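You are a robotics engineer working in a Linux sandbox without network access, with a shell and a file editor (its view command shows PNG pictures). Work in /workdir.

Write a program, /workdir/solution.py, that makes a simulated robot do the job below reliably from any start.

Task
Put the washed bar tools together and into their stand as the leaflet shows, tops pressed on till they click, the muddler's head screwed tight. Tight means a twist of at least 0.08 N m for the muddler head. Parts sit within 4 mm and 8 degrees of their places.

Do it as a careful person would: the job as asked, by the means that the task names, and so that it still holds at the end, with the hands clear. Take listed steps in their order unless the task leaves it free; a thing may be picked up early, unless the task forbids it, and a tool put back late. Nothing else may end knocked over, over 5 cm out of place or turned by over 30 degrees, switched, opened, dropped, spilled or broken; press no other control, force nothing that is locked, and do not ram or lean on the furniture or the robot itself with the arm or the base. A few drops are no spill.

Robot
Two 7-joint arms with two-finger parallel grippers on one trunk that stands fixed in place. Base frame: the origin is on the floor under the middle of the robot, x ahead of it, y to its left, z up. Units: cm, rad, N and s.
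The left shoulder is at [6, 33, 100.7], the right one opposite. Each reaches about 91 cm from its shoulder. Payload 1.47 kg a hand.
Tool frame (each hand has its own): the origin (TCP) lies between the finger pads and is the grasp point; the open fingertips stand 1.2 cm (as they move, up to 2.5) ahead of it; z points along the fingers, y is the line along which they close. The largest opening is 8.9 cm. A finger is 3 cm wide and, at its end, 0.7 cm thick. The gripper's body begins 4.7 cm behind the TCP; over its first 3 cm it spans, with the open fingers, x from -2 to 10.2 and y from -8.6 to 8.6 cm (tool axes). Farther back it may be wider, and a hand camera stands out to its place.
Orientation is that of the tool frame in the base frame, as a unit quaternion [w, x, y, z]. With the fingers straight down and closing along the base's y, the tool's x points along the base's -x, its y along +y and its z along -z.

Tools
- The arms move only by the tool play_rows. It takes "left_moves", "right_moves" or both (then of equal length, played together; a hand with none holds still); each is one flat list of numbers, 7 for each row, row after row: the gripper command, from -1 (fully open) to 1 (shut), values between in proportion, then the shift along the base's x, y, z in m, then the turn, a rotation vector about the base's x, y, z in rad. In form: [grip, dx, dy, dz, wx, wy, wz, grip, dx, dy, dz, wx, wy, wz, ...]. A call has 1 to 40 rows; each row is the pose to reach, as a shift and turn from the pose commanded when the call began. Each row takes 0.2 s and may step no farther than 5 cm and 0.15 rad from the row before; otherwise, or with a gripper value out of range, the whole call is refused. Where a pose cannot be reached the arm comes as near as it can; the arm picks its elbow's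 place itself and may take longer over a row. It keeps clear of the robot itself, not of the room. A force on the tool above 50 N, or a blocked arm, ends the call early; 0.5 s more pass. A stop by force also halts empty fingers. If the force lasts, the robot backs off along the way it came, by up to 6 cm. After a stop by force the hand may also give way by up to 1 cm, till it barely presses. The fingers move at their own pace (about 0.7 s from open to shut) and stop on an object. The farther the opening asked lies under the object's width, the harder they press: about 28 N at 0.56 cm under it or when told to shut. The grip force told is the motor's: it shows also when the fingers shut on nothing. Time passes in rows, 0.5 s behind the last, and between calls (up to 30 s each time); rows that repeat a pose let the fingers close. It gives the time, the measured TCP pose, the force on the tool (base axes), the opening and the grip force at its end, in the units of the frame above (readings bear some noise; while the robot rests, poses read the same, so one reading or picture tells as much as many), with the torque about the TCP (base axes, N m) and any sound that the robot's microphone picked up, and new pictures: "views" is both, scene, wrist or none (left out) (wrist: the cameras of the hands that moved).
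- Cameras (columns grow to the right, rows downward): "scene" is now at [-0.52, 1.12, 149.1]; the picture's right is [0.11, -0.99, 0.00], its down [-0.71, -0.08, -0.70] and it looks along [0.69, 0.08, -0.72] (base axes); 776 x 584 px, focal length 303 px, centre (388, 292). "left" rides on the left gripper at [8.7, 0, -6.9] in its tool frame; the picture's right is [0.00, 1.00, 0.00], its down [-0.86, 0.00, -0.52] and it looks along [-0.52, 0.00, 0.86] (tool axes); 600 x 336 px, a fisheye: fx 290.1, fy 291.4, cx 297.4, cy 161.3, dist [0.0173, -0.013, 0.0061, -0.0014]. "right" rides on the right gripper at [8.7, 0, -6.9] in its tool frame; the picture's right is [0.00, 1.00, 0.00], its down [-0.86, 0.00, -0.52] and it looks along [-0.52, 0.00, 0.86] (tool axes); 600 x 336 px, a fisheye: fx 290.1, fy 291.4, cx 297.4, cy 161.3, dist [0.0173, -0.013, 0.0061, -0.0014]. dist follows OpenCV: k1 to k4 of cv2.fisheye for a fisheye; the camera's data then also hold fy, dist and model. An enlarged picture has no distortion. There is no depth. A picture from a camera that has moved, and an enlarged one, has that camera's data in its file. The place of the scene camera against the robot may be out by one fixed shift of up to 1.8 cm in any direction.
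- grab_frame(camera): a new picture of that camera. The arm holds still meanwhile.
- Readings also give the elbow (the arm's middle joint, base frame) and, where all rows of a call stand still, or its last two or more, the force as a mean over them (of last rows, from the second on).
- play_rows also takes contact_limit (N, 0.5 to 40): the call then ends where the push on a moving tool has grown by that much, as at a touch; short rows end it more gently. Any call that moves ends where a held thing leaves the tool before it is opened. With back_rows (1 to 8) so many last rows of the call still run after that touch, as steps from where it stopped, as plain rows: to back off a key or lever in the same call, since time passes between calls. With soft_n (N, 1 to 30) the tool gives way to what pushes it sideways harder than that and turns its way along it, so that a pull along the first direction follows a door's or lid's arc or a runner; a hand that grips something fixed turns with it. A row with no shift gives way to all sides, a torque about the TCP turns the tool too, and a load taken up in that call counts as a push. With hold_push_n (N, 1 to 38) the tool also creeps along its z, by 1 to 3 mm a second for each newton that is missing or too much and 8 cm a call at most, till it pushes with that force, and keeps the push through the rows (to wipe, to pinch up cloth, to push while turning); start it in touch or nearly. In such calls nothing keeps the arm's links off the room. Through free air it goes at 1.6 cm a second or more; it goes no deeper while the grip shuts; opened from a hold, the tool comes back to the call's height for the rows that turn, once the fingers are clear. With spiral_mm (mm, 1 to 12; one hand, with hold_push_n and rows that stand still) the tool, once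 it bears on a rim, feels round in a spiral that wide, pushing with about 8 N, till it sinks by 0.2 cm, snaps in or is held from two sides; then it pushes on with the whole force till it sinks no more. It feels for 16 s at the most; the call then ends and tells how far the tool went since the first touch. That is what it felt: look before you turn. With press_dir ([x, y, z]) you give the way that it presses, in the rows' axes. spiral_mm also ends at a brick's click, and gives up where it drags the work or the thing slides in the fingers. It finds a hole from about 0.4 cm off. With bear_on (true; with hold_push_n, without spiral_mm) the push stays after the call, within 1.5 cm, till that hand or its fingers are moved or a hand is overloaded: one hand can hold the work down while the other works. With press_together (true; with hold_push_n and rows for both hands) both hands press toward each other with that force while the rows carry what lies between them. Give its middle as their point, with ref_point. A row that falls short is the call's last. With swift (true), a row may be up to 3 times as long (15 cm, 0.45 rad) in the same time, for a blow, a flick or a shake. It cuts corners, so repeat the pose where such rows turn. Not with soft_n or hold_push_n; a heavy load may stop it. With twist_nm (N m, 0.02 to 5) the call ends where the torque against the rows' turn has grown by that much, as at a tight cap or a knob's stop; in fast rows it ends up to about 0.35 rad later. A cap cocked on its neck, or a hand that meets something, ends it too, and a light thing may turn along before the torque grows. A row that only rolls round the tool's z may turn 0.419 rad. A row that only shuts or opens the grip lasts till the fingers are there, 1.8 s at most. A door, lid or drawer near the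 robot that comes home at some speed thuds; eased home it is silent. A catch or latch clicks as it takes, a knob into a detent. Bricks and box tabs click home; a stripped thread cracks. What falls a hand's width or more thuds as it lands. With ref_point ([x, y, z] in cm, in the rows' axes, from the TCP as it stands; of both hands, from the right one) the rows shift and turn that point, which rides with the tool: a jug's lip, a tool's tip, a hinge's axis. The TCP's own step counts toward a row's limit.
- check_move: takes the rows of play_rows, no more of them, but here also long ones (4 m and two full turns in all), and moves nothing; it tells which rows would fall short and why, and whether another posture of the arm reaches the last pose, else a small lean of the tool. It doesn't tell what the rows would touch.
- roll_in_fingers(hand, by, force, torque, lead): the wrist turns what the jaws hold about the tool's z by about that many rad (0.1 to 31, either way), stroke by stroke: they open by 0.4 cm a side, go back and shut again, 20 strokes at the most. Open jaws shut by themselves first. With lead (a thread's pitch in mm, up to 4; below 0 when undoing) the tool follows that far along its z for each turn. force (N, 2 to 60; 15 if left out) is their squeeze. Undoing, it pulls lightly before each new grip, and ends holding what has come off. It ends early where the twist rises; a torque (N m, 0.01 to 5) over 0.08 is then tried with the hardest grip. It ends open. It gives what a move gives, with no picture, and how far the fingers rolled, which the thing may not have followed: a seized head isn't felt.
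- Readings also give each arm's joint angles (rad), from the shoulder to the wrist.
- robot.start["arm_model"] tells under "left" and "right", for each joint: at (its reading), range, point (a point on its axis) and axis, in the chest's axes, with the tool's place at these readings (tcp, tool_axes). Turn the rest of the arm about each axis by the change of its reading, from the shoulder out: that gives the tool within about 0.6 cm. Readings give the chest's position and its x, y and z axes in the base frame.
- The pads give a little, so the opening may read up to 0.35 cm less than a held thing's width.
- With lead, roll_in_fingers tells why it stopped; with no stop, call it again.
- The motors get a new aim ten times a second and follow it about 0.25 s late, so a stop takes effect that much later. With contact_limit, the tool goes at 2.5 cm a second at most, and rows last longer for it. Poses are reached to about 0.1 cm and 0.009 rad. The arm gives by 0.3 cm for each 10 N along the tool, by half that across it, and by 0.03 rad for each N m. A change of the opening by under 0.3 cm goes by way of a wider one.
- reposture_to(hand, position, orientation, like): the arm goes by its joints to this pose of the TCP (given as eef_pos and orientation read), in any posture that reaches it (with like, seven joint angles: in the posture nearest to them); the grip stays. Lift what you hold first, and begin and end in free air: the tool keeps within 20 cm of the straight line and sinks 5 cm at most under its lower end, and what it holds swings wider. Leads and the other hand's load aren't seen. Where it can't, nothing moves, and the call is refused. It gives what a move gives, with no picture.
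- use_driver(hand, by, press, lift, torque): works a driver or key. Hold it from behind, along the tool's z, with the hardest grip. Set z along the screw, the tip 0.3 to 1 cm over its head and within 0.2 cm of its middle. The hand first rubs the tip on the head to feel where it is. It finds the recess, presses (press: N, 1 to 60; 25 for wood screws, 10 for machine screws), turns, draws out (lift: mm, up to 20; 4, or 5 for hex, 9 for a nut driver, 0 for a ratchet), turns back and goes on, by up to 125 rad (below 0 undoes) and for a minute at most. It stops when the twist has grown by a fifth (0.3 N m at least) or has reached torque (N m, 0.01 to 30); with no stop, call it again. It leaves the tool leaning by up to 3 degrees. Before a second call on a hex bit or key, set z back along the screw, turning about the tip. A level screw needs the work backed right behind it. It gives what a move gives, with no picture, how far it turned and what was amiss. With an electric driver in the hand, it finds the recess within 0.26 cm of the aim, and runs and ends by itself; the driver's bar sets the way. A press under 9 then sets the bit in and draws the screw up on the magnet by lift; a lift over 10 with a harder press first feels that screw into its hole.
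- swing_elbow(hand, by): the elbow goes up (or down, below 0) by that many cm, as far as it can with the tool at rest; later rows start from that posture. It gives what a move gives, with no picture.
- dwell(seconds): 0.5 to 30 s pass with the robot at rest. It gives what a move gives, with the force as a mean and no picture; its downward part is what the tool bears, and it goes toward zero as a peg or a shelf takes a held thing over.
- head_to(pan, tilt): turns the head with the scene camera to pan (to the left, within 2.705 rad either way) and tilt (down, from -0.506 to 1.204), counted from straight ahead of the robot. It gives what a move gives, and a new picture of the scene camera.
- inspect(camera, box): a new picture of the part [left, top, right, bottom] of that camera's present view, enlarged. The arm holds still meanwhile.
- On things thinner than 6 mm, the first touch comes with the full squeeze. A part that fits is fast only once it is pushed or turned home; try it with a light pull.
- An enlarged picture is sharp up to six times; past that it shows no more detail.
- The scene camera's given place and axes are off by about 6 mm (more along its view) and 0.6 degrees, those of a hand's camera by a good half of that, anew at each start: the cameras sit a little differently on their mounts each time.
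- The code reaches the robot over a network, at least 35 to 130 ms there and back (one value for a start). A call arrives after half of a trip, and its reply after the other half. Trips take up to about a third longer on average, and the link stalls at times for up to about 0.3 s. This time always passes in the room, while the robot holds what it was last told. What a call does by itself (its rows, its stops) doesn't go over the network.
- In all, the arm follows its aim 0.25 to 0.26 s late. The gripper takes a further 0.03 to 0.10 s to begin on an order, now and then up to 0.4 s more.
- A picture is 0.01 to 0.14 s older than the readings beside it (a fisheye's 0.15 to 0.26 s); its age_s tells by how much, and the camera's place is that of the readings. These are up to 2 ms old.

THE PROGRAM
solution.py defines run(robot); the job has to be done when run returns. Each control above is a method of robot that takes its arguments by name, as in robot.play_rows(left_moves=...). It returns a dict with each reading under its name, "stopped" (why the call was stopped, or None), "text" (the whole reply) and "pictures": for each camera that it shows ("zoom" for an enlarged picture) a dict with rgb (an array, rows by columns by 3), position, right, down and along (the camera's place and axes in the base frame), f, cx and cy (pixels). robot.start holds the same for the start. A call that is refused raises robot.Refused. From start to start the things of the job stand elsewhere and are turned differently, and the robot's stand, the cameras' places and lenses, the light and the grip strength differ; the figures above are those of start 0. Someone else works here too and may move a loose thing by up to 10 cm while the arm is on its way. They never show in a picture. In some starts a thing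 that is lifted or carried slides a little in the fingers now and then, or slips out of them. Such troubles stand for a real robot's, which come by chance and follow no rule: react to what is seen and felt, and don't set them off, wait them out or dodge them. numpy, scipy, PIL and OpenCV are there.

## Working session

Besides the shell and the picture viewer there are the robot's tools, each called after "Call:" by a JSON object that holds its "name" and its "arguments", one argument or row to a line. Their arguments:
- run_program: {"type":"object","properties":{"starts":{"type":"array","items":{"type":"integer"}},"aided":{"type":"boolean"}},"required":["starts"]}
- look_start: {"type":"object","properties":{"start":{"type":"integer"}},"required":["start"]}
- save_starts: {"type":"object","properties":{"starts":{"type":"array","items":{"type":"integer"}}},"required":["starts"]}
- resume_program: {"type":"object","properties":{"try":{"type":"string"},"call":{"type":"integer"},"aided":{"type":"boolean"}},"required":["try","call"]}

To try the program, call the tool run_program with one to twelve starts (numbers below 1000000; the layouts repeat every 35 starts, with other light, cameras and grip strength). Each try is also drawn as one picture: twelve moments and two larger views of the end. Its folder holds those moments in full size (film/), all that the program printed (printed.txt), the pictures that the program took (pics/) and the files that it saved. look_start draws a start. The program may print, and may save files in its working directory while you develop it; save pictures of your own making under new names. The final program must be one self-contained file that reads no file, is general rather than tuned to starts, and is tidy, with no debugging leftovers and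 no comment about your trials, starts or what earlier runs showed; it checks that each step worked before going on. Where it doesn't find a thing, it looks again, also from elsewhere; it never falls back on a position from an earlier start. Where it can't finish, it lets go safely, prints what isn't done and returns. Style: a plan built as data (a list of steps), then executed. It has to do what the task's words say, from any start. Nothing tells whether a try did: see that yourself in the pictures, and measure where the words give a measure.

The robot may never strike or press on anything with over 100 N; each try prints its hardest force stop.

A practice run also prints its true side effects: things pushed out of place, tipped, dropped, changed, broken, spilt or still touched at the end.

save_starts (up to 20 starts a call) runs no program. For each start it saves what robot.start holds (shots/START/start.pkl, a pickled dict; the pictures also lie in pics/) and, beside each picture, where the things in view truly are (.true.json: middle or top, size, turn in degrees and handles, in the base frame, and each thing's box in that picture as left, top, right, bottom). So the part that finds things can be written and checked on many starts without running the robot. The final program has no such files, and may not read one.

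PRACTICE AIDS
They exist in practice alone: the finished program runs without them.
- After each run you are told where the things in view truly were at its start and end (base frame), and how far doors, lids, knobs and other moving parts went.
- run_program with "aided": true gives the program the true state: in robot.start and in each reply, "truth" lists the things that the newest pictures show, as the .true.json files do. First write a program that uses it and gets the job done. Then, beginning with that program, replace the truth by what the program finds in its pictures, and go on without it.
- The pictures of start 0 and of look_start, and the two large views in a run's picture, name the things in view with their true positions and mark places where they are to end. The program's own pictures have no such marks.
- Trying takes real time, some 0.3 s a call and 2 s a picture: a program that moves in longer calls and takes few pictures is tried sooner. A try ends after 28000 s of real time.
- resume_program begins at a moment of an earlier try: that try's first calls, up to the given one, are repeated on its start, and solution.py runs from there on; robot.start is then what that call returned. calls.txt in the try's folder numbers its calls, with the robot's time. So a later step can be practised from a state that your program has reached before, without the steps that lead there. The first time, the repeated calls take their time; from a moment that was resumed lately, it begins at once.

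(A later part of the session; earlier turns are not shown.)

```bash
cd /workdir/dev/src; cat p5_world.py
```

```text
# --------------------------------------------------------------------------
# Keeping track of where things are
# --------------------------------------------------------------------------

LOOSE = ('body', 'top', 'cap', 'bottle', 'handle', 'head', 'reamer', 'large thimble', 'small thimble')
RACKED = ('stirrer 1', 'stirrer 2', 'julep', 'pourer', 'pick 1', 'pick 2', 'pick 3', 'pick 4')
# Other things that may stand near, with the corners of the part of the counter to search, from the stand.
LEFT, BACK, RIGHT = ((-22, 20), (20, 55)), ((10, -30), (36, 35)), ((-22, -68), (22, -38))
BYSTANDERS = {'red syrup': LEFT, 'green syrup': LEFT, 'carafe': BACK, 'kettle': BACK, 'cup 1': RIGHT, 'cup 2': RIGHT}
# Parts that go on other parts: the host, the height of the part's foot on it, and how deep the two overlap.
MOUNTS = {'top': ('body', 8.9, 0.9), 'cap': ('top', 3.7, 1.45), 'pourer': ('bottle', 8.3, 1.3),
          'head': ('handle', 12.9, 0.9)}
WORK_AREA = (np.array([-22.0, -44.0]), np.array([22.0, 44.0]))
SLENDER = ('pick', 'stirrer', 'julep')
SURE, GOOD, LIKELY, DOUBTFUL = 0.72, 0.65, 0.5, 0.33


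class Goal(namedtuple('Goal', 'base point depth axes', defaults=[None])):
    """Where a part's foot is to rest: a point of its base, that deep under the rim; with no base, in the open."""

    @property
    def pose(self):
        if not self.base:
            return Pose(self.point, self.axes)
        return Pose(self.base.pose.apply(self.point), about_z(self.base.pose.yaw))

    @property
    def host(self):
        return self.base if self.base and isinstance(self.base.shape, Turned) else None


class Eyes:
    """The three cameras."""

    def __init__(self, link, hands):
        self.link, self.hands = link, {hand.name: hand for hand in hands}
        self.cameras = {'scene': Camera('scene', 1.5), **{name: Camera(name, 0.4) for name in self.hands}}
        self.plain = {name: self._view(name, picture) for name, picture in link.readings['pictures'].items()}
        self.on_tool = {name: hand.pose.inverse() @ self.plain[name].stated for name, hand in self.hands.items()}

    def _view(self, name, picture):
        limbs = [(hand.pose, gripper(hand.gap), 0.03 if hand.name == name else 0.3) for hand in self.hands.values()]
        limbs += [(Pose(), hand.arm.limbs(hand.joints), 1.0) for hand in self.hands.values() if hand.name != name]
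        return View(picture, self.cameras[name], limbs)

    def turn_head(self, pan, tilt):
        self.plain['scene'] = self._view('scene', self.link.call('head_to', pan=pan, tilt=tilt)['pictures']['scene'])
        return self.plain['scene']

    def steady(self):
        self.link.call('dwell', seconds=0.5)

    def whole(self, name):
        return self._view(name, self.link.call('grab_frame', camera=name)['pictures'][name])

    def part(self, name, frame):
        reply = self.link.call('inspect', camera=name, box=[int(x) for x in frame])
        return self._view(name, reply['pictures']['zoom'])

    def frame(self, name, points):
        """The part of a camera's present view that takes in the points."""
        plain = self.plain[name]
        place = self.hands[name].pose @ self.on_tool[name] if name in self.hands else plain.stated
        uv = np.clip(plain.project(points, place @ plain.camera.mount), 0, plain.size)
        size = np.clip(np.ptp(uv, axis=0) + 10, 120, plain.size)
        corner = np.clip((uv.min(0) + uv.max(0) - size) / 2, 0, plain.size - size)
        return (*corner, *(corner + size))

    def zoom(self, name, points):
        return self.part(name, self.frame(name, points))

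    def aim_at(self, hand, point, heading, pitch, height):
        """The tool pose at this height from which the hand's camera sees the point above the fingers."""
        camera = Pose(R=attitude(heading, pitch)) @ self.on_tool[hand.name]
        ray = camera.R @ [0, -0.15, 1]
        return Pose(point + ray * (height + camera.p[2] - point[2]) / ray[2] - camera.p, attitude(heading, pitch))


def corners(low, high):
    return np.array(list(itertools.product(*zip(low, high))), float)


def around(point, reach):
    return point + corners([-reach] * 3, [reach] * 3)


def lattice(low, high, step):
    """The middles of level square tiles that cover a rectangle."""
    counts = np.maximum(1, np.ceil((high - low) / step))
    xs, ys = ((a + b) / 2 + step * (np.arange(n) - (n - 1) / 2) for a, b, n in zip(low, high, counts))
    return [np.array([x, y]) for x in xs for y in ys]


class World:
    """All things, and how they are found and followed in the pictures."""

    def __init__(self, hands):
        self.hands = hands
        self.things = {name: Thing(name) for name in ('stand', 'rack', *LOOSE, *RACKED, *BYSTANDERS)}
        self.stand, self.rack = self['stand'], self['rack']

    def __getitem__(self, name):
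        return self.things[name]

    def known(self, *but):
        return [thing for thing in self.things.values() if thing.pose and thing not in but]

    def missing(self):
        """The things of the job that are not found, and any other that was seen before and has gone."""
        return [thing for thing in self.things.values()
                if not thing.pose and (thing.name not in BYSTANDERS or thing.last_pose)]

    def area(self, margin=0.0):
        return self.stand.pose.p[:2] + WORK_AREA[0] - margin, self.stand.pose.p[:2] + WORK_AREA[1] + margin

    def goal(self, thing):
        """Where a part is to end."""
        if thing.name in MOUNTS:
            host, height, depth = MOUNTS[thing.name]
            return Goal(self[host], height * UP, depth)
        return Goal(self.stand, self.stand.shape.seat(thing.name, HOLE_DEPTH), HOLE_DEPTH)

    def rack_seat(self, thing):
        depth = MOUNTS[thing.name][2] if thing.name in MOUNTS else HOLE_DEPTH
        return Goal(self.rack, self.rack.shape.seat(thing.name, depth), depth)

    def homes(self, thing):
        """The seats in which a part may be found."""
        goals = [self.goal(thing)] if thing.name in LOOSE + RACKED else []
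        goals += [self.rack_seat(thing)] if thing.name in RACKED else []
        return [goal for goal in goals if goal.base.pose]

    def in_place(self, thing):
        goal = self.goal(thing)
        if not (thing.pose and goal.base.pose) or (goal.host and not self.in_place(goal.host)):
            return False
        off = thing.pose.apply(goal.depth * UP) - goal.pose.apply(goal.depth * UP)
        return (norm(level(off)) < (0.35 if goal.host else 0.5) and -0.7 < off[2] < 0.35 and thing.pose.tilt < 7
                and (not thing.shape.blade or abs(wrapped(thing.pose.yaw - goal.pose.yaw, 180)) < 6))

    def sunk(self, thing):
        """How far a thing must rise to come out of whatever it stands in."""
        cloud = thing.cloud()
        foot = cloud[cloud[:, 2].argmin()]
        rims = [other.cloud()[:, 2].max() for other in self.known(thing) if (
            other.shape.solid.distance(other.pose.local(foot[None]))[0] < 0 if isinstance(other.shape, Block)
            else other.pose.p[2] < foot[2] - 1 and norm(level(thing.middle - other.middle)) < other.shape.radius)]
        return max(0, max(rims, default=0) - foot[2])

    def refit(self, thing, views, pose=None, reaches=(0.35, 0.2, 0.1, 0.06)):
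        """Fit a thing that rests at about this pose, with the freedom that its support leaves it."""
        pose, others, slender = pose or thing.pose, self.known(thing), thing.kind in SLENDER
        if isinstance(thing.shape, Block):
            doubt = (1, 1, 0, 0, 0, 0.1)
        elif pose.tilt > 12:
            doubt = (1, 1, 0, 0, 0, 0.2)
        elif pose.p[2] < COUNTER + 0.3:
            doubt = (1, 1, 0, 0, 0, 0)
        elif slender:
            doubt = (0.1, 0.1, 0, 0.05, 0.05, 0.3 if thing.shape.blade else 0)
        else:
            doubt = (0.15, 0.15, 0, 0.01, 0.01, 0)
        best = fit(thing.shape, pose, views, doubt, reaches, others)
        if slender and pose.tilt < 12 and best.score < GOOD:
            pivot = pose.apply(HOLE_DEPTH / 2 * UP)
            upright = Pose(pivot - HOLE_DEPTH / 2 * UP, about_z(pose.yaw))
            leaning = [upright.turned(turn(0.07 * way), pivot) for way in circle(0.7, 1)]
            best = best_of([best, *(fit(thing.shape, start, views, doubt, reaches, others) for start in leaning)])
        return best

    def move_block(self, block, pose):
        """Note a block's new pose; what stands in it goes along."""
        held, change = [hand.load for hand in self.hands], pose @ block.pose.inverse()
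        riders = [thing for thing in self.known(block, *held) if not thing.on_counter()
                  and block.shape.solid.distance(block.pose.local(thing.pose.at_height(COUNTER + 1).p[None]))[0] < 0]
        for thing in (block, *riders):
            thing.pose = change @ thing.pose

    def follow_block(self, block, view):
        """Refit a block in a close view."""
        others, shifts = self.known(block), square(0.6, 0.05)
        scores = scan(view, block.shape, block.anchor, shifts, others, spacing=6) - 0.6 * norm(shifts) ** 2
        found = fit(block.shape, block.anchor + shifts[scores.argmax()], [view], (0.2, 0.2, 0, 0, 0, 0), (0.1, 0.06),
                    others)
        self.move_block(block, found.pose if found.score > LIKELY else block.anchor)

    def track_block(self, block, views):
        """Follow a block in the head's views, even if it has been moved far."""
        self.move_block(block, block.anchor)
        found = self.refit(block, views)
        pose = found.pose if found.score > LIKELY else self.find_block(block, views, *self.area())
        if pose and norm(pose.apply(block.shape.skin) - block.cloud()).max() > 0.3:
            block.anchor, block.faint = pose, False
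            self.move_block(block, pose)

    def refit_load(self, hand, views):
        """Find how the load sits in the fingers, where it may have slid or swung."""
        thing, tool = hand.load, hand.pose
        pose = tool @ hand.hold
        across = unit(np.cross(tool.R[:, 1], pose.axis))
        frame = Pose(hand.pinch(pose), np.column_stack([across, np.cross(pose.axis, across), pose.axis]))

        def attempt(slide, swing, play=0.5):
            start = frame @ Pose(slide * UP, about_y(swing)) @ frame.inverse() @ pose
            doubt = (0.5, 0.1, play, 0.03, 0.2 if thing.kind in SLENDER else 0.4 * play + 0.01,
                     0.4 if thing.shape.blade else 0)
            found = fit(thing.shape, start, views, doubt, (0.3, 0.15, 0.08, 0.05), self.known(thing), frame)
            return self.by_its_foot(thing, found.pose, frame, views) if thing.shape.blade else found

        unmoved, best = attempt(0, 0, play=0.01), attempt(0, 0)
        if unmoved.score < SURE:
            best = best_of(attempt(*start) for start in itertools.product((0.4, 0, -0.4, -0.8, -1.2, -1.7), fan(5, 1)))
        if best.score < LIKELY:
            swung = itertools.product((0, -0.6, -1.2), fan(6, 4)[3:])
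            slid = itertools.product((-2.3, -3, -3.7), fan(8, 1))
            best = best_of([best, *(attempt(*start) for start in (*swung, *slid))])
        if best.score < unmoved.score + 0.04:
            best = unmoved
        if best.score > DOUBTFUL:
            hand.hold, thing.pose = tool.inverse() @ best.pose, best.pose

    def by_its_foot(self, thing, pose, pinch, views):
        """A load's fit with its foot, if in view, counting for half, as a blade near the lens outweighs all else."""
        foot, others, shifts, head = Foot(thing.shape, 1.0), self.known(thing), square(0.6, 0.04), views[-1]
        scores = scan(head, foot, pose, shifts, others, blur=0.6, spacing=1) - 0.3 * norm(shifts) ** 2
        lever = pose.p - pinch.p
        start = pose.turned(turn(np.cross(lever, shifts[scores.argmax()]) / (lever @ lever)), pinch.p)
        swung = fit(foot, start, [head], (0, 0, 0, 0.1, 0.1, 0), (0.12, 0.08), others, pinch).pose

        def rated(option):
            in_view = min(1, sum(len(view.outline(foot, option, others)[0]) for view in views) / 20)
            likenesses = [likeness(shape, option, views, others) for shape in (thing.shape, foot)]
            return Fit(option, np.average(likenesses, weights=(1, in_view)))

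        return best_of(map(rated, (pose, swung)))

    def shows(self, thing, view):
        """Whether enough of a thing is in view to tell if it is there."""
        others = self.known(thing)
        blocks = [other for other in others if isinstance(other.shape, Block)]
        edges = thing.pose.apply(thing.shape.edges(thing.pose.local(view.pose.p), 0.4)[0])
        above_holes = np.all([block.shape.solid.distance(block.pose.local(edges)) > 0 for block in blocks], 0)
        seen = view.clear(edges[above_holes], others)
        return len(seen) and seen.mean() > 0.55 and len(view.outline(thing.shape, thing.pose, others)[0]) > 25

    def check(self, things, views):
        """Follow those of the things that should show in the views; returns the ones that are not there."""
        gone = []
        for thing in things:
            telling = [view for view in views if not thing.faint and self.shows(thing, view)]
            if telling and max(likeness(thing.shape, thing.pose, [v], self.known(thing)) for v in telling) < DOUBTFUL:
                best = best_of(self.refit(thing, [view]) for view in telling)
                if best.score < DOUBTFUL:
                    gone.append(thing)
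                elif best.score > LIKELY and thing.on_counter():
                    thing.pose = best.pose
        return gone

    def on_counter(self):
        held = [hand.load for hand in self.hands]
        return [thing for thing in self.known(*held) if thing.on_counter()]

    def collides(self, thing, pose):
        """Whether a thing cannot be at this pose for another that is there."""
        cloud, middle = pose.apply(thing.shape.skin), pose.apply(thing.shape.centre)
        others = [other for other in self.known(thing) if not any(
            MOUNTS.get(a.name, [None])[0] == b.name for a, b in ((thing, other), (other, thing)))]
        return any(norm(middle - other.middle) < 1.5 or 'thimble' not in other.name
                   and (other.shape.depth(other.pose.local(cloud)) > 0.3).mean() > 0.03 for other in others)

    def assign(self, guesses, views):
        """Give things their places, surest first, and near ones before far ones. guesses is a list of (thing, pose)."""
        fits = []
        for thing, pose in guesses:
            pose, score = self.refit(thing, views, pose, (0.4, 0.2, 0.1))
            moved = norm(pose.p - thing.last_pose.p) if thing.last_pose else np.nan
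            fits.append((score - 0.2 * (moved > 20), moved < 0.6, thing, pose))
        for score, stayed, thing, pose in sorted(fits, key=lambda f: -f[0]):
            enough = DOUBTFUL if stayed or (thing.name in BYSTANDERS and not thing.last_pose) else LIKELY
            if not thing.pose and score > enough and not self.collides(thing, pose):
                thing.pose, thing.faint = pose, stayed

    def search_area(self, thing):
        """The corners of the part of the counter where a missing thing may be."""
        low, high = self.area()
        if not thing.last_pose:
            return low, high
        near = thing.last_pose.p[:2] - 14, thing.last_pose.p[:2] + 14
        return near if thing.name in BYSTANDERS else (np.minimum(low, near[0]), np.maximum(high, near[1]))

    def standing_guesses(self, thing, views, low, high):
        """Where within a rectangle a thing may stand on the counter, as judged from each view."""
        guesses = []
        for view in views:
            close = view.camera.name != 'scene'
            tile = 4 if close else max(7, 2 * thing.shape.radius)
            poses = [Pose([*xy, COUNTER]) for xy in lattice(low, high, tile)
                     if not close or norm(xy - view.pose.p[:2]) < 15]
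            guesses += proposals(thing.shape, poses, tile / 2, [view], self.known(), 1 if close else 2)
        if thing.last_pose:
            guesses += proposals(thing.shape, [Pose(thing.last_pose.at_height(COUNTER).p)], 2, views, self.known(), 1)
        return [(thing, pose) for pose in guesses]

    def find_block(self, block, views, low, high):
        """The pose of a block within a rectangle, or None."""
        poses = [Pose([*xy, COUNTER + block.shape.height], about_z(yaw))
                 for xy in lattice(low, high, 10) for yaw in fan(3, 5)]
        best = best_of(self.refit(block, views, pose, (0.8, 0.4, 0.2))
                       for pose in proposals(block.shape, poses, 5, views, self.known(block), 20))
        return best.pose if best.score > 0.45 else None

    def suspect_points(self, thing, views):
        """Where a fallen part may lie, and within what distance: by what is new in the head's views, or as it was."""
        shape, last, found = thing.shape, thing.last_pose.p, []
        for view in views:
            view.mark_unexplained(self.known(), solid=True)
            for pose in tumbled_poses(shape, [view], view, 3):
                middle, eye = pose.apply(shape.centre), view.pose.p
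                point = eye + (middle - eye) * (COUNTER + 2.5 - eye[2]) / (middle[2] - eye[2])
                support = sketch_support(view, shape, middle[None], pose.axis[None], 0.12)[0]
                found.append((support / (1 + (norm(level(point - last)) / 35) ** 2), point))
        points = []
        for _, point in sorted(found, key=lambda f: -f[0])[:4]:
            if all(norm(point - other) > 4 for other in points):
                points.append(point)
        host = self.goal(thing).host
        if host and host.pose and norm(level(host.middle - last)) < 6:
            points.insert(0, host.pose.apply(host.shape.length * UP))
        return [(point, 3.5) for point in points] + [(level(last) + (COUNTER + 2.5) * UP, 11)]

    def fit_fallen(self, thing, head, close, point):
        """The best fit near a point of a part that may lie at any tilt."""
        shape, others = thing.shape, self.known(thing)
        head = max(head, key=lambda view: -norm(view.project(point) - view.centre))
        for view in close:
            view.mark_unexplained(others)
        views = [head, *close]
        starts = [pose for lead in views[:2] for pose in tumbled_poses(shape, views, lead, 4, point[2] - 2.5)]
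        starts = [spun(pose, spin) for pose in distinct(starts, 6) for spin in range(0, 180 if shape.blade else 1, 45)]
        starts += [thing.last_pose, *(goal.pose for goal in self.homes(thing))]
        starts += [pose for _, pose in self.standing_guesses(thing, views[:2], point[:2] - 10, point[:2] + 10)]

        def attempt(pose):
            found = fit(shape, pose, views, (1, 1, 1, 0.2, 0.2, 0.3 if shape.blade else 0), (0.3, 0.15, 0.08), others,
                        pose @ Pose(shape.centre))
            seen = [view.novelty(shape, found.pose, others) for view in close]
            marks = sum(view.shows_mark(shape, found.pose.apply([shape.centre]), found.pose.axis)[0] for view in views)
            possible = (found.pose.apply(shape.skin)[:, 2].min() > COUNTER - 0.5 and sum(len(s) > 25 for s in seen) > 1
                        and np.concatenate(seen).mean() > 0.6 and marks > 1 and not self.collides(thing, found.pose))
            return found if possible else Fit(pose, -1)

        best = best_of(attempt(pose) for pose in starts if norm(level(pose.p - point)) < 16)
        if best.score <= DOUBTFUL:
            return best
        twin = best_of(attempt(end_for_end(shape, best.pose) + 0.7 * slide * best.pose.axis) for slide in fan(1, 2))
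        options = []
        for pose in [found.pose for found in (best, twin) if found.score > DOUBTFUL]:
            stayed = norm(pose.apply(shape.centre) - thing.last_pose.apply(shape.centre)) < 2
            for start in (pose, *laid_flat(shape, pose)):
                found = self.refit(thing, views, self.at_rest(thing, start), (0.15, 0.08))
                weight = 1 + 0.15 * (start is not pose) + 0.1 * stayed * (pose.axis @ thing.last_pose.axis)
                options.append((weight * evidence(shape, found.pose, views, others), found))
        pose, score = max(options, key=lambda option: option[0])[1]
        moved = norm(pose.apply(shape.centre) - thing.last_pose.apply(shape.centre)) > 0.6
        thing.tumbled |= score > DOUBTFUL and (askew(pose) or thing.astray and moved)
        return Fit(end_for_end(shape, pose) if self.reversed(thing, pose, close) else pose, score)

    def reversed(self, thing, pose, views):
        """Whether a hollow part is really the other way round; the views are asked only once it has tumbled."""
        if not (thing.shape.hollow and thing.tumbled):
            return thing.shape.hollow and pose.tilt > 165
        as_is, turned = (evidence(thing.shape.hollow, p, views, self.known(thing))
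                         for p in (pose, end_for_end(thing.shape, pose)))
        return turned > as_is + 6

    def at_rest(self, thing, pose):
        """The pose, moved onto the seat or surface that it all but rests on."""
        shape, middle = thing.shape, pose.apply(thing.shape.centre)
        for home in self.homes(thing):
            if pose.tilt < 8 and norm(home.pose.p - pose.p) < 0.5:
                return Pose(home.pose.p, about_z(pose.yaw))
        if thing.name in LOOSE and abs(pose.axis[2]) > 0.99:
            pose = pose_along(shape, middle, np.sign(pose.axis[2]) * UP)
        floors = [COUNTER, *(block.pose.p[2] - z for block in (self.stand, self.rack) for z in (0, HOLE_DEPTH))]
        gaps = np.array(floors) - pose.apply(shape.skin)[:, 2].min()
        gap = gaps[np.abs(gaps).argmin()] if abs(gaps[0]) > 0.45 else gaps[0]
        return pose + gap * UP if abs(gap) < 0.5 else pose
```

```bash
cd /workdir/dev/src; cat p6_planner.py
```

```text
# --------------------------------------------------------------------------
# Planning grips and paths that touch nothing else
# --------------------------------------------------------------------------

# For each kind: heights of the fingers' lowest corner over its foot, and leans of the tool, best first.
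GRIPS = {
    'body': ((5.5, 6.5, 7.6), (30, 20, 40)), 'top': ((3.85,), (25, 15, 35)), 'cap': ((0.5,), (25, 15, 35)),
    'bottle': ((7.7,), (30, 20, 40)), 'pourer': ((1.55,), (20, 28, 12, 36)), 'handle': ((9, 10.4), (30, 20, 40)),
    'head': ((0.7,), (22, 30, 14, 38)), 'reamer': ((7.3,), (30, 20, 40)), 'large thimble': ((4, 4.8), (30, 20, 40)),
    'small thimble': ((3.6,), (30, 20, 40)), 'pick': ((6.7, 5.9), (33, 25, 40, 17)),
    'stirrer': ((9.4, 8), (33, 25, 40)), 'julep': ((3.8,), (46, 54, 60)),
}
# Boxes in the stand's frame that are taken to be full of other things.
BEYOND_WORK_AREA = Boxes([box([-23, 44, -5], [40, 99, 4]), box([-23, -99, -5], [40, -46, 4]),
                          box([17, -99, -5], [40, -39, 32]), box([31, -99, -5], [60, 99, 60])])
# Heights on the handle and leans of the tool for holding it while its head is screwed on.
HOLDS = ((7.6, 88), (8.4, 88), (6.8, 82))
ROOMY, AMPLE, FAIR, TIGHT, SNUG = 1.6, 1.2, 0.7, 0.45, 0.3
CRUISE = 97.0
LIFT, SLIDE = 3.0, 1.6
# For parts that are hard to get at: leans of the tool against the axis, and depths of the axis between the fingers.
ODD_PITCHES = (65, 55, 75, 45, 82, 90, 30, 15, 105, 120, 135)
ODD_DEPTHS = (1.7, 1.3, 0.9, 0.6, 0.4, 0.25, 0.12, 0, -0.15, -0.3)

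Grip = namedtuple('Grip', 'tool width merit', defaults=[0])
Way = namedtuple('Way', 'hand tool hover opening posture room merit arc', defaults=[0])
Transfer = namedtuple('Transfer', 'grip pick place goal')


def corner_grip(shape, height, pitch):
    """A grip on the part's flanks, as the tool's pose in the part's frame and the width held."""
    R = attitude(0, pitch)
    span = height + np.linspace(0.1, min(4.5, 3 / np.sin(np.radians(pitch))), 20)
    width = round(2 * float(shape.radius_at(span).max()), 2)
    return Grip(Pose([-0.4, 0, height] - R @ [-FINGER_HALF_WIDTH, 0, fingertip(width)], R), width)


def cross_grip(shape, height, pitch, depth):
    """A grip across the part, whose axis passes that deep between the fingers; its merit is the length pinched."""
    R, heights = attitude(0, pitch), np.arange(0.05, shape.z[-1], 0.1)
    x, _, z = Pose(height * UP + depth * R[:, 2], R).local(heights[:, None] * UP).T
    margins = np.minimum(FINGER_HALF_WIDTH - np.abs(x), np.minimum(-z, z + 4))
    radii = shape.radius_at(heights) * (margins > 0)
    width = round(2 * float(radii.max()), 2)
    pinched = np.clip(margins[radii > radii.max() - 0.1] / np.clip(width / 2, 0.3, 0.8), 0, 1).sum() / 10
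    return Grip(Pose(height * UP - R @ [0, 0, fingertip(width) - depth], R), width, min(pinched, 1.5))


def from_side(grip, degrees):
    return grip._replace(tool=Pose(R=about_z(degrees)) @ grip.tool)


def grips(thing):
    """The usual grips on a thing, best first; for one with a blade, also from several sides."""
    plain = [corner_grip(thing.shape, height, pitch) for height, pitch in itertools.product(*GRIPS[thing.kind])]
    return [from_side(grip, side) for grip in plain for side in (fan(6, 11) if thing.shape.blade else [0])]


@functools.cache
def odd_grips(shape):
    """For each lean and height the grips across a part, deepest first, that hold it well and meet no wider part."""
    flanks = np.vstack([shape.skin + 0.2 * UP, shape.skin - 0.2 * UP])
    heights = np.arange(0.25 * shape.length, shape.z[-1] + 1.6, max(0.4, shape.length / 13))
    families = [[cross_grip(shape, height, pitch, depth) for depth in ODD_DEPTHS]
                for pitch, height in itertools.product(ODD_PITCHES, heights)]
    return [[grip._replace(merit=grip.merit - 0.06 * norm(grip.tool.apply([0, 0, 1.5]) - shape.centre))
             for grip in family if grip.merit > 0.55
             and clearance(flanks, grip.tool, round(grip.width + 0.2, 1), 0.3) > 0] for family in families]


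def underside(pose):
    """The side of a tilted part that faces down."""
    return bearing(-pose.R[2])


def lowest(tool, gap):
    return (gripper(gap).skin @ tool.R[2]).min() + tool.p[2]


def at_cruise(tool, gap):
    """The pose, lifted if need be till the gripper is above all loose things."""
    return tool + max(0, CRUISE - lowest(tool, gap)) * UP


def parked(hand):
    return Pose([38, hand.side * 48, 114], attitude(-hand.side * 10, 30))


def is_parked(hand):
    return norm(hand.aim.p - parked(hand).p) < 1


def clearance(points, tool, gap, limit=ROOMY):
    """The distance from the gripper to the nearest of the points, up to the limit."""
    shape, (x, y, z) = gripper(gap), tool.R.T @ points.T - (tool.p @ tool.R)[:, None]
    low, high = shape.bounds[0] - limit, shape.bounds[1] + limit
    near = (z > low[2]) & (z < high[2]) & (y > low[1]) & (y < high[1]) & (x > low[0]) & (x < high[0])
    return shape.distance(np.c_[x[near], y[near], z[near]]).min(initial=limit)


def ways_of(plan):
    return [way for way in plan or () if isinstance(way, Way)]


def least_room(plan):
    return min((way.room for way in ways_of(plan)), default=0)


def sweep_of(way):
    """What the gripper and the arm pass through on a way, as (pose, boxes)."""
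    tools = [way.tool, *polyline([way.tool, way.hover, at_cruise(way.hover, way.opening)], 1.5)]
    arm = way.hand.arm
    postures = arm.follow(way.posture, tools) or [way.posture]
    return [(tool, gripper(way.opening)) for tool in tools] + [(Pose(), arm.limbs(q)) for q in postures]


def is_swept(cloud, sweep, margin):
    return any(boxes.distance(pose.local(cloud)).min() < margin for pose, boxes in sweep)


def arm_clouds(hand, tool, gap, posture):
    return [tool.apply(gripper(gap).skin), hand.arm.limbs(posture).skin]


def ease(transfer):
    """How good an odd transfer is: a good pinch, room at both ends, and a tool that does not end up level."""
    grip, pick, place, _ = transfer
    return grip.merit + pick.merit + min(pick.room, 0.8) + min(place.room, 0.8) - 2 * max(place.tool.axis[2], -0.45)


def paths_between(hand, start, goal, floor, low):
    """Paths from over start to over goal at rising heights, straight or round a bend, where low ones climb."""
    roll = np.diff([wrapped(pose.yaw + 180 - hand.heading_to(pose.p)) for pose in (start, goal)])[0]
    swing, across = rotvec(start.R.T @ about_z(-roll) @ goal.R), np.cross(UP, unit(level(goal.p - start.p)))

    def corner(a, b, share):
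        return Pose(a.p + share * (b.p - a.p), about_z(share * roll) @ start.R @ turn(share * swing))

    for rise in range(int(123 - floor)):
        a, b = (pose.at_height(max(floor + rise, pose.p[2])) for pose in (start, goal))
        for pull in (0, 7, 14):
            yield [a, corner(a, b, 0.5) + [-pull, 0, 0], b] if pull or abs(roll) > 90 else [a, b]
        if low and rise in (0, 4, 8):
            for share, aside in itertools.product((0.25, 0.45, 0.6, 0.75), fan(4, 3)):
                bend = corner(a, b, share) + aside * across
                yield [a, bend.at_height(a.p[2]), bend.at_height(b.p[2]), b]


class Space:
    """Everything that a hand must keep clear of, and by how much; the fingers may come close to their part's host."""

    def __init__(self, world, *ignored, host=None, extra=(), least=TIGHT):
        things = world.known(*ignored)
        self.stand, self.least = world.stand.pose, least
        self.host = host.cloud() if host else np.zeros((0, 3))
        self.blocks = [thing for thing in things if isinstance(thing.shape, Block)]
        clouds = [thing.cloud() for thing in things if thing not in self.blocks and thing is not host]
        clouds += [thing.pose.apply(thing.shape.skin + 2 * thing.shape.skin_normals)
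                   for thing in things if thing.kind in ('carafe', 'kettle')]
        self.points = np.vstack([*clouds, *extra, np.zeros((1, 3))])
        self.tree = cKDTree(self.points)

    def over_surfaces(self, points):
        """How far each point is from the counter and the blocks."""
        return np.min([points[:, 2] - COUNTER,
                       *(block.shape.solid.distance(block.pose.local(points)) for block in self.blocks)], 0)

    def room(self, tool, gap, limit=ROOMY):
        """The gripper's clearance, up to the limit; the fingertips may all but touch a support."""
        shape = gripper(gap)
        skin = tool.apply(shape.skin)
        low = skin[:, 2] < COUNTER + 7
        surfaces = self.over_surfaces(skin[low])
        surfaces[(shape.skin[low, 2] > -1) & (surfaces > 0.12)] += AMPLE
        beyond = BEYOND_WORK_AREA.distance(self.stand.local(skin[::9])) + TIGHT
        return min(clearance(self.points, tool, gap, limit), surfaces.min(initial=limit), beyond.min())

    def room_for_part(self, shape, pose, limit=ROOMY):
        return min(self.tree.query(pose.apply(shape.skin[::2]), distance_upper_bound=limit)[0].min(), limit)

    def room_for_arm(self, hand, posture):
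        limbs = hand.arm.limbs(posture)
        over_counter = limbs.skin[self.stand.local(limbs.skin)[:, 0] > WORK_AREA[0][0] - 2]
        return min(limbs.distance(self.points[::3]).min(), over_counter[:, 2].min(initial=np.inf) - COUNTER)


class Planner:
    """Plans grips and paths; a pose of the tool at which a grip has failed is used again only for want of another."""

    def __init__(self, world):
        self.world, self.failed = world, []

    def posture(self, hand, tool):
        """An easy posture for a pose of the tool, or None."""
        seeds = [EASY_POSTURE + [-np.radians(hand.heading_to(tool.p)), 0, 0, 0, 0, 0, roll] for roll in (0, 2, -2)]
        if tool.axis[2] > -0.3:
            seeds = [LEVEL_POSTURE * [hand.side, 1, hand.side, 1, hand.side, 1, hand.side]]
        elif tool.R[2, 0] > 0.15 and tool.axis[0] > 0:
            seeds = seeds[:1]
        for seed in seeds:
            q = hand.arm.solve(tool, seed, 30)
            if q is not None and hand.arm.easy(q):
                return q
        return None

    def way(self, hand, thing, pose, grip, space, lift):
        """The roomiest way for the hand to come to, or leave, a grip on the thing at this pose, or None."""
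        tool = pose @ grip.tool
        room = min(space.room(tool + z * UP, grip.width) for z in np.linspace(0, lift, int(lift / 1.7) + 2))
        if any(norm(tool.p - other.p) < 0.6 and np.trace(tool.R.T @ other.R) > 2.95 for other in self.failed):
            room = min(room, TIGHT + 0.01)
        fits = room >= space.least and clearance(space.host, tool, grip.width, 0.3) > 0.12
        posture = self.posture(hand, tool) if fits else None
        if posture is None or space.room_for_arm(hand, posture) < 1:
            return None
        cloud, ahead = np.vstack([pose.apply(thing.shape.skin), space.host]), unit(level(tool.axis))
        back = (cloud @ ahead).min() - (tool.apply([FINGER_HALF_WIDTH, 0, 2.55]) @ ahead) - 1.2
        exits = [UP * (cloud[:, 2].max() + 1.2 - lowest(tool, grip.width))] if tool.axis[2] < -0.3 else []
        if tool.axis @ ahead > 0.3:
            exits += [tool.axis * back / (tool.axis @ ahead), ahead * back]
        strain = 0.12 * (np.abs(posture - EASY_POSTURE)[[2, 4, 6]].sum() + 2 * max(0, 1.1 - posture[3]))
        strain += 0.3 * (abs(posture[5]) < 0.12)
        best = None
        for rank, (shift, slack) in enumerate(itertools.product(exits, (1.8, 1.2))):
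            opening, hover, free = min(round(grip.width + slack, 2), FULL_GAP), tool + shift, room
            needed = max(space.least, best.merit + strain + 0.05 * rank if best else 0)
            for p in [tool, *polyline([tool, hover, hover + 3 * UP], 1.3)]:
                if free >= needed:
                    free = min(free, space.room(p, opening)) if clearance(cloud, p, opening, 0.3) >= 0.2 else 0
            if free >= needed and hand.arm.follow(posture, polyline([tool, hover, at_cruise(hover, opening) + UP], 3)):
                best = Way(hand, tool, hover, opening, posture, free, free - 0.05 * rank - strain)
        return best

    def best_way(self, hand, thing, pose, grip, space, lift, heading=None):
        """The best way to a grip, or None; a round part may be taken from any side."""
        wanted = about_z(hand.heading_to(pose.p) if heading is None else heading) @ [1, 0, -3]
        natural = (underside(pose) if askew(pose) else bearing(wanted @ pose.R)) - bearing(grip.tool.axis)
        spins = [180 * round(natural / 180)] if thing.shape.blade else natural + np.array(fan(15, 6))
        poses = [spun(pose, spin) for spin in spins]
        bounds = [space.room(p @ grip.tool, min(round(grip.width + 1.2, 2), FULL_GAP)) for p in poses]
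        best = None
        for bound, pose in sorted(zip(bounds, poses), key=lambda pair: -round(pair[0], 1)):
            if bound < space.least or (best and best.room > bound - 0.15):
                break
            way = self.way(hand, thing, pose, grip, space, lift)
            if way and (not best or way.merit > best.merit):
                best = way
        return best

    def space_around(self, thing, ignored):
        """The space in which a thing is to be picked up."""
        host = self.world.goal(thing).host
        on_host = host and host.pose and norm(level(thing.middle - host.middle)) < 2
        return Space(self.world, thing, *ignored, host=host if on_host else None)

    def can_carry(self, thing, transfer, space):
        grip, pick, place, goal = transfer
        start, end = pick.tool + (self.world.sunk(thing) + LIFT) * UP, place.tool + (goal.depth + LIFT) * UP
        return self.route(pick.hand, start, pick.posture, end, grip.width, space, (thing.shape, grip.tool.inverse()))[0]

    def transfer(self, thing, goal, ignored=()):
        """The best hand, usual grip and ways to take a standing thing and bring it to the goal, or None."""
        if thing.pose.tilt > 15:
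            return None
        here, there = self.space_around(thing, ignored), Space(self.world, thing, *ignored, host=goal.host)
        whole, lift = Space(self.world, thing, *ignored), self.world.sunk(thing) + LIFT
        best, best_merit, choice = None, -np.inf, grips(thing)
        hands = sorted(self.world.hands, key=lambda hand: -hand.side * (thing.pose.p[1] + goal.pose.p[1]))
        for (h, hand), (g, grip) in itertools.product(enumerate(hands), enumerate(choice)):
            place = self.best_way(hand, thing, goal.pose, grip, there, goal.depth + LIFT)
            pick = place and self.best_way(hand, thing, thing.pose, grip, here, lift)
            if not pick:
                continue
            merit = min(pick.merit, place.merit) + 0.2 * (pick.merit + place.merit) - 0.2 * g / len(choice) - 0.05 * h
            if merit > best_merit and self.can_carry(thing, Transfer(grip, pick, place, goal), whole):
                best, best_merit = Transfer(grip, pick, place, goal), merit
                if min(pick.room, place.room) >= AMPLE:
                    break
        return best

    def odd_picks(self, thing, space):
        """For each hand, lean and height, a grip that it can get on a thing and the way to it."""
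        pose, lift = thing.pose, self.world.sunk(thing) + LIFT
        sides = underside(pose) + np.array(fan(15, 3)) if askew(pose) else range(0, 360, 15)
        for family in odd_grips(thing.shape):
            options = []
            for side in sides:
                for grip in (from_side(grip, side) for grip in family):
                    room = space.room(pose @ grip.tool, min(round(grip.width + 1.2, 2), FULL_GAP))
                    if room >= TIGHT:
                        options.append((min(room, AMPLE) + grip.merit - abs((pose @ grip.tool).R[2, 1]), grip))
                    if room >= AMPLE:
                        break
            for hand in self.world.hands:
                outward = 0.6 * unit(level(pose.p - hand.arm.shoulder)) @ pose.R
                ranked = sorted(options, key=lambda option: -option[0] - outward @ option[1].tool.axis)[:7]
                ways = ((grip, self.way(hand, thing, pose, grip, space, lift)) for _, grip in ranked)
                yield from itertools.islice(((grip, way) for grip, way in ways if way), 1)

    def stopovers(self, thing):
        """Places to set a part down so as to take it anew: seated, standing, about to tip upright, or lying."""
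        shape = thing.shape
        if thing.name in RACKED:
            seat = self.world.rack_seat(thing)
            if not self.world.collides(thing, seat.pose) and norm(seat.pose.p - thing.pose.p) > 1:
                yield seat
        tilts = [0] * (thing.name in LOOSE) + [22] * bool(shape.length < 2.3 * shape.r[1]) + [90]
        for tilt in tilts:
            for heading in fan(50, 1) if tilt else [0]:
                R = about_z(heading) @ about_y(tilt)
                resting = Pose((shape.sag(R.T[2:])[0] + 0.2 * bool(tilt)) * UP - R @ shape.centre, R)
                yield from itertools.islice(self.free_spots(thing, resting), 3)

    def rescue(self, thing, goal, ignored=()):
        """A transfer for a part that no usual grip gets, to its goal or else to a stopover, or None."""
        whole = Space(self.world, thing, *ignored)
        picks = list(self.odd_picks(thing, self.space_around(thing, ignored)))
        for end in itertools.chain([goal], self.stopovers(thing)) if picks else ():
            there, drop = Space(self.world, thing, *ignored, host=end.host), end.depth + LIFT
            transfers = [Transfer(grip, pick, self.best_way(pick.hand, thing, end.pose, grip, there, drop), end)
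                         for grip, pick in picks]
            for transfer in sorted((t for t in transfers if t.place), key=lambda t: -ease(t))[:8]:
                if self.can_carry(thing, transfer, whole):
                    return transfer
        return None

    def delivery(self, hand, goal, heading):
        """The way to the goal for a load as it really sits in the fingers, and the path to above it, if it has one."""
        thing, grip, drop = hand.load, Grip(hand.hold.inverse(), hand.gap), goal.depth + LIFT
        space, whole, ways = Space(self.world, thing, host=goal.host, least=SNUG), Space(self.world, thing), []
        for way in filter(None, (self.best_way(hand, thing, goal.pose, grip, space, drop, heading + by)
                                 for by in fan(30, 1))):
            path, _ = self.route(hand, hand.aim, hand.joints, way.tool + drop * UP, grip.width, whole,
                                 (thing.shape, hand.hold))
            if path:
                return way, path
            ways.append(way)
        if not ways:
            raise Blocked(f'the hand finds no room to set the {thing.name} down')
        return ways[0], None

    def free_spots(self, thing, resting=Pose(), sweep=()):
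        """Places on the counter for a thing, well clear of all else and of an arm's sweep, best first."""
        space, (low, high), found = Space(self.world, thing), self.world.area(-4), []

        def drawback(xy):
            """How far a place is from the thing and from the robot, and how near the counter's edge."""
            near_edge = max(0, low[0] + max(thing.shape.length, 9) + 1 - xy[0])
            return norm(xy - thing.pose.p[:2]) + 1.5 * norm(xy * [1, 0.5]) + 4 * near_edge

        for xy in sorted(lattice(low, high, 2), key=drawback):
            pose = resting + [*xy, COUNTER]
            cloud = pose.apply(thing.shape.skin[::2])
            if (all(norm(xy - other) > 7 for other in found) and cloud[:, 0].min() > low[0]
                    and space.room_for_part(thing.shape, pose, 4) >= 4
                    and all(block.shape.solid.distance(block.pose.local(cloud)).min() > 2.5 for block in space.blocks)
                    and not is_swept(cloud, sweep, 2.5)):
                found.append(xy)
                yield Goal(None, pose.p, 0, pose.R)

    def way_home(self, hand, start, posture, gap, extra=()):
        """A path for the empty hand up and back to where it can swing freely, and its posture there."""
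        space = Space(self.world, extra=extra)
        for end in (parked(hand), Pose([self.world.stand.pose.p[0] - 14, hand.side * 28, 118], start.R)):
            path, last = self.route(hand, start, posture, end, gap, space)
            if path:
                return path, last
        return None, None

    def approach(self, way, extra=()):
        """The path from the start of a way back to where the hand can swing freely, and its posture there."""
        hand = way.hand
        return self.way_home(hand, way.hover, hand.arm.solve(way.hover, way.posture), way.opening, extra)

    def screwing(self, head, handle, ignored=()):
        """Ways for one hand to hold the handle from the front and for the other to turn the head, or None."""
        best, best_merit = None, -np.inf
        space = Space(self.world, handle, head, *ignored)
        for holder, turner in itertools.permutations(self.world.hands):
            holds = [self.way(holder, handle, spun(handle.pose, heading - handle.pose.yaw),
                              cross_grip(handle.shape, height, pitch, 1.2), space, 0)
                     for (height, pitch), heading in itertools.product(HOLDS, fan(8, 4))]
            for hold in sorted(filter(None, holds), key=lambda way: -round(way.room, 1))[:6]:
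                holding_arm = arm_clouds(holder, hold.tool, hold.opening, hold.posture)
                stroke = self.stroke(turner, head, Space(self.world, head, *ignored, host=handle, extra=holding_arm))
                merit = stroke and min(hold.room, stroke.room) + stroke.arc / 100
                if stroke and merit > best_merit and self.approach(hold)[0] and self.approach(stroke, holding_arm)[0]:
                    best, best_merit = (hold, stroke), merit
                if best_merit > AMPLE + 0.7:
                    return best
        return best

    def stroke(self, hand, head, space):
        """The longest clockwise turn of the head that there is room for, or None."""
        best, best_merit = None, 0
        for grip in grips(head):
            start = None
            for heading in range(80, -81, -10):
                pose = spun(head.pose, heading - head.pose.yaw)
                tool = pose @ grip.tool
                free = min(space.room(tool + z * UP, grip.width + 1.2) for z in (0, -0.6))
                postures = start and free > 0.8 and hand.arm.follow(posture, [tool])
                if postures and angle < 90:
                    posture, angle, room = postures[-1], angle + 10, min(room, free)
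                    if angle >= 40 and angle + 40 * room > best_merit:
                        best, best_merit = start._replace(room=room, arc=angle), angle + 40 * room
                else:
                    start = free > 0.8 and self.way(hand, head, pose, grip, space, 0)
                    posture, angle, room = start and start.posture, 0, free
        return best

    def route(self, hand, start, posture, goal, gap, space, load=None):
        """The corners of a clear path that the arm can follow, and its last posture.

        A load, given as its shape and its pose in the tool frame, is kept low, but has room to slide a little.
        """
        def clear(tool):
            if not load:
                return space.room(tool, gap, 3) > 2.5
            shape, parts = load[0], [tool @ load[1] + -sag * UP for sag in (SLIDE, 0)]
            return (space.over_surfaces(parts[0].apply(shape.skin)).min() > 1.2 and space.room(tool, gap) > 1.5
                    and all(space.room_for_part(shape, part) > 1.2 for part in parts))

        def exposure(path):
            """How long, how high and how near the counter's edge the load travels."""
            points = np.array([pose.p for pose in (start, *path, goal)])
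            middles = (points[1:] + points[:-1]) / 2
            near_edge = np.maximum(0, self.world.area()[0][0] + 12 - middles[:, 0])
            return norm(np.diff(points, axis=0)) @ (3 + middles[:, 2] - points[:, 2].min() + 0.3 * near_edge)

        if load:
            paths = sorted(paths_between(hand, start, goal, min(start.p[2], goal.p[2]), low=True), key=exposure)
        else:
            floor = CRUISE + max(pose.p[2] - lowest(pose, gap) for pose in (start, goal))
            paths = paths_between(hand, start, goal, min(floor, 112), low=False)
        clear_paths = (path for path in paths if all(map(clear, path)) and all(map(clear, polyline(path, 1.5))))
        for path in itertools.islice(clear_paths, 12 if load else None):
            postures = hand.arm.follow(posture, polyline([start, *path, goal], 2.5))
            if postures and min(space.room_for_arm(hand, q) for q in postures[::3]) > 1:
                return [*path, goal], postures[-1]
        return None, None
```

```bash
cd /workdir/dev/src; sed -n 1,290p p7_job.py
```

```text
# --------------------------------------------------------------------------
# Looking around
# --------------------------------------------------------------------------

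SEARCHES = 2


class Lookout:
    """Finds the things, and finds them again when they have moved."""

    def __init__(self, eyes, world, planner):
        self.eyes, self.world, self.planner = eyes, world, planner
        self.frames, self.first_views = [], []

    def from_head(self):
        """Enlarged views of the two halves of the work area."""
        return [self.eyes.part('scene', frame) for frame in self.frames]

    def retire(self, hand):
        hand.rise(110)
        hand.swing(parked(hand), EASY_POSTURE)

    def from_above(self, hand, points):
        """Views straight down on each of the points."""
        views = []
        for point in points:
            R = attitude(hand.heading_to(point), 30)
            hand.move(Pose(point - R @ self.eyes.on_tool[hand.name].p, R).at_height(104))
            self.eyes.steady()
            views.append(self.eyes.whole(hand.name))
        return views

    def sweep(self, hand):
        """Views of the hand's half of the work area."""
        tour = ((-11, 29), (7, 29), (7, 9), (-11, 9))
        return self.from_above(hand, [self.world.stand.pose.p + [x, hand.side * y, 0] for x, y in tour])

    def around_stand(self, hand):
        """Enlarged views of the stand from three sides."""
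        views, stand = [], self.world.stand
        for aside, pitch in ((-35, 35), (0, 48), (35, 35)):
            hand.move(self.eyes.aim_at(hand, stand.middle + 2 * UP, hand.heading_to(stand.middle) + aside, pitch, 102))
            self.eyes.steady()
            views.append(self.eyes.part(hand.name, (150, 0, 450, 280)))
        return views

    def around_point(self, point, reach):
        """Enlarged views of a place from above and from the sides, taken by the nearest hand that can."""
        views, space = [], Space(self.world)
        for hand in sorted(self.world.hands, key=lambda hand: norm(point - hand.arm.shoulder)):
            for aside, pitch in ((0, 35), (-45, 55), (45, 55), (0, 62)):
                tool = self.eyes.aim_at(hand, point, hand.heading_to(point) + aside, pitch, 104)
                path = len(views) < 3 and self.planner.route(hand, hand.aim, hand.joints, tool, hand.gap, space)[0]
                if path:
                    with contextlib.suppress(Blocked):
                        hand.move(*path)
                    self.eyes.steady()
                    views.append(self.eyes.zoom(hand.name, point + corners([-reach, -reach, -2], [reach, reach, 4])))
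            if not is_parked(hand):
                self.retire(hand)
        return views

    def survey(self):
        """Find the stand, set the cameras right by it, and find everything else."""
        world, stand, rack = self.world, self.world.stand, self.world.rack
        for pan, tilt in ((0, 0.75), (0.3, 0.6), (-0.3, 0.9)):
            for camera in self.eyes.cameras.values():
                camera.mount = Pose()
            wide = self.eyes.turn_head(pan, tilt)
            stand.pose = world.find_block(stand, [wide], np.array([45, -25]), np.array([90, 25]))
            if not stand.pose:
                continue
            self.frames = [self.eyes.frame('scene', stand.pose.p + corners([-22, y, -4], [20, y + 50, 8]))
                           for y in (-4, -46)]
            halves, above, close = self.from_head(), [], []
            for hand in world.hands:
                above += self.sweep(hand)
                close += self.around_stand(hand)
                self.retire(hand)
            calibrate(stand, close + halves)
            if min(likeness(stand.shape, stand.pose, [view]) for view in close + halves) > LIKELY:
                found = world.find_block(rack, halves, *world.area()) or world.find_block(rack, above, *world.area())
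                if found:
                    break
        else:
            raise Trouble('the stand and the rack are not both in sight')
        for name in BYSTANDERS:
            low, high = (stand.pose.p[:2] + corner for corner in BYSTANDERS[name])
            world.assign(world.standing_guesses(world[name], [wide], low, high), [wide, *halves])
        rack.pose = world.refit(rack, halves + above, found).pose
        stand.anchor, rack.anchor, self.first_views = stand.pose, rack.pose, halves
        self.identify(halves + above)

    def identify(self, views):
        """Find the missing things in the views."""
        world = self.world
        head = [view for view in views if view.camera.name == 'scene']
        world.assign([(thing, goal.pose) for thing in world.missing() for goal in world.homes(thing)], views)
        for group in (head, [view for view in views if view not in head]):
            world.assign([guess for thing in world.missing() if thing.name not in RACKED
                          for guess in world.standing_guesses(thing, group, *world.search_area(thing))], views)

    def hunt(self, thing, head):
        """Look closely wherever a part may have fallen, till it is found."""
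        world, best, area = self.world, Fit(None, 0.45 if thing.searches else 0.6), self.world.area(6)
        for view, first in zip(head, self.first_views):
            view.novel = view.changes(first) & view.open_ground(*area) & first.open_ground(*area)
        for point, doubt in world.suspect_points(thing, head):
            close = self.around_point(point, thing.shape.bound + doubt)
            for view in close:
                view.novel = view.open_ground(*area, point[2])
            best = best_of([best, world.fit_fallen(thing, head, close, point)])
            if best.score > GOOD:
                break
        stayed = bool(best.pose) and not thing.astray and norm(best.pose.p - thing.last_pose.p) < 0.6
        thing.pose, thing.astray, thing.faint = best.pose, False, stayed

    def keep_track(self):
        """With both hands parked, check the whole scene, and search for what has gone."""
        world, head = self.world, self.from_head()
        for block in (world.stand, world.rack):
            world.track_block(block, head)
        for thing in world.check(world.on_counter(), head):
            thing.lose()
        sought, views = [thing for thing in world.missing() if thing.searches < SEARCHES], list(head)
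        for thing in [thing for thing in sought if thing.astray]:
            self.hunt(thing, head)
            thing.searches += 1
        self.identify(views)
        for thing in sought:
            if not thing.pose and thing.last_pose and thing.name not in BYSTANDERS:
                self.hunt(thing, head)
        for hand in world.hands:
            if not all(thing.pose for thing in sought):
                views += self.sweep(hand)
                self.retire(hand)
                self.identify(views)
        for thing in world.missing():
            thing.searches += 1
            if thing.name in BYSTANDERS:
                thing.pose, thing.faint = thing.last_pose, True

    def glance(self, hand):
        """Make sure that what the hand's camera shows of the counter is as it was."""
        self.eyes.steady()
        world = self.world
        near = [thing for thing in world.on_counter() if thing.name in LOOSE or norm(thing.middle - hand.pose.p) < 35]
        gone = world.check([*near, world.stand, world.rack], [self.eyes.whole(hand.name)])
        for thing in gone:
            if thing.anchor:
                thing.faint = True
            else:
                thing.lose()
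        if gone:
            raise Trouble('no longer in place: ' + ', '.join(thing.name for thing in gone))

    def close_ups(self, hand, points):
        """An enlarged view of the points from the hand, then one from the head, made to agree on the nearer block."""
        world = self.world
        block = min((world.stand, world.rack), key=lambda b: b.shape.solid.distance(b.pose.local(points)).min())
        near = block.shape.solid.distance(block.pose.local(points)).min() < 1
        self.eyes.steady()
        view = self.eyes.zoom(hand.name, points)
        if near:
            world.follow_block(block, view)
        yield view
        view = self.eyes.zoom('scene', points)
        if near:
            register(view, block, world.known(block))
        yield view

    def confirm(self, hand, thing):
        """Look closely at a thing that rests under the hand, and note just where it is."""
        views = []
        for view in self.close_ups(hand, np.vstack([thing.cloud(), around(thing.pose.p, 3)])):
            views.append(view)
            found = self.world.refit(thing, views)
            if found.score > GOOD and not askew(thing.pose):
                break
        if found.score > LIKELY and self.world.reversed(thing, found.pose, views[:1]):
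            thing.pose = end_for_end(thing.shape, found.pose)
            raise Trouble(f'the {thing.name} is the other way round')
        if found.score > DOUBTFUL:
            thing.pose = found.pose
        elif not thing.faint:
            thing.lose()
            raise Trouble(f'the {thing.name} is not where it was')

    def look_over(self):
        """Look at all that stands in the stand from two sides, and forget what is not there."""
        world, views = self.world, self.from_head()
        for hand in world.hands:
            hand.move(self.eyes.aim_at(hand, world.stand.middle + 6 * UP, hand.heading_to(world.stand.middle), 50, 112))
            self.eyes.steady()
            views.append(self.eyes.zoom(hand.name, np.vstack([world.stand.cloud(), world.stand.cloud() + 14 * UP])))
            self.retire(hand)
        for thing in world.check([world[name] for name in LOOSE + RACKED if world.in_place(world[name])], views):
            thing.lose()
        if world.missing():
            for thing in world.missing():
                thing.searches = 0
            self.keep_track()


# --------------------------------------------------------------------------
# Handling the parts
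# --------------------------------------------------------------------------

# Where to try a part's foot, from where the pictures put it.
TAPS = [(0, 0), (0, 0), *(about_z(angle)[:2, 0] * radius for radius in (0.17, 0.34)
                          for angle in (0, 180, 60, 240, 120, 300))]
SIGHT_HEIGHT, FREE_AIR = 2.4, 116.0
PRESS_FORCES = (14, 20, 26)
THREAD_PITCH = 0.15
FULL_THREAD = 1080
FIRM_TORQUE, LEAST_TORQUE = 0.15, 0.1


class Job:
    def __init__(self, robot):
        self.link = Link(robot)
        self.hands = [Hand(self.link, name) for name in ('left', 'right')]
        self.world = World(self.hands)
        self.eyes = Eyes(self.link, self.hands)
        self.planner = Planner(self.world)
        self.lookout = Lookout(self.eyes, self.world, self.planner)
        self.fastened, self.screwed = set(), 0

    def begin(self):
        for hand in self.hands:
            hand.swing(parked(hand), EASY_POSTURE)
        self.lookout.survey()

    def other_arm(self, hand):
        other = self.hands[hand is self.hands[0]]
        return arm_clouds(other, other.pose, other.gap, other.joints)

    @contextlib.contextmanager
    def trying(self, way):
        """Remember a way on which the arm is blocked, so that another is planned next time."""
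        try:
            yield
        except Blocked:
            self.planner.failed.append(way.tool)
            raise

    def reach(self, way, thing):
        """Bring the open hand from its parking place round a thing; returns how the grip had to shift."""
        hand, planned = way.hand, thing.pose
        path, posture = self.planner.approach(way, self.other_arm(hand))
        if not path:
            raise Blocked(f'there is no clear way to the {thing.name}')
        hand.swing(path[-1], posture)
        hand.move(*path[-2::-1], opening=way.opening)
        self.lookout.glance(hand)
        if hand.feel(way.hover.p - hand.aim.p, 4, 0.5):
            self.missed(thing, way.tool, 'the hand met something over it')
        self.lookout.confirm(hand, thing)
        self.lookout.glance(hand)
        pinch = planned.local(way.tool.apply([0, 0, 1.5]))[2] * UP
        shift = thing.pose.apply(pinch) - planned.apply(pinch)
        if norm(shift) > max(0.3, way.room - 0.3) or thing.pose.axis @ planned.axis < 0.97:
            raise Trouble(f'the {thing.name} is not as it seemed from afar')
        hand.move(way.hover + shift)
        hand.way_out = way.hover + shift
        if not hand.feel(way.tool.p - way.hover.p, 4, 0.5):
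            hand.trim(np.zeros(3), way.tool.p + shift, 0.08)
        elif norm(way.tool.p + shift - hand.pose.p) < 0.3 and askew(planned):
            hand.move(hand.aim + 0.1 * UP)
        else:
            self.missed(thing, way.tool, 'the fingers met something on their way to it')
        return shift

    def missed(self, thing, tool, why):
        """Give up a grip; the thing is then looked at anew."""
        self.planner.failed.append(tool)
        thing.lose(astray=True)
        raise Trouble(f'no grip on the {thing.name}: {why}')

    def close_on(self, hand, thing, width):
        hand.grip(0)
        if not width - 0.45 < hand.gap < width + 0.3 or hand.gap < 0.12:
            self.missed(thing, hand.aim, f'the fingers closed to {hand.gap} cm where it is {width} cm wide')

    def withdraw(self, hand):
        """Open the hand and draw it back from the part it was at."""
        if hand.way_out:
            hand.load = None
```

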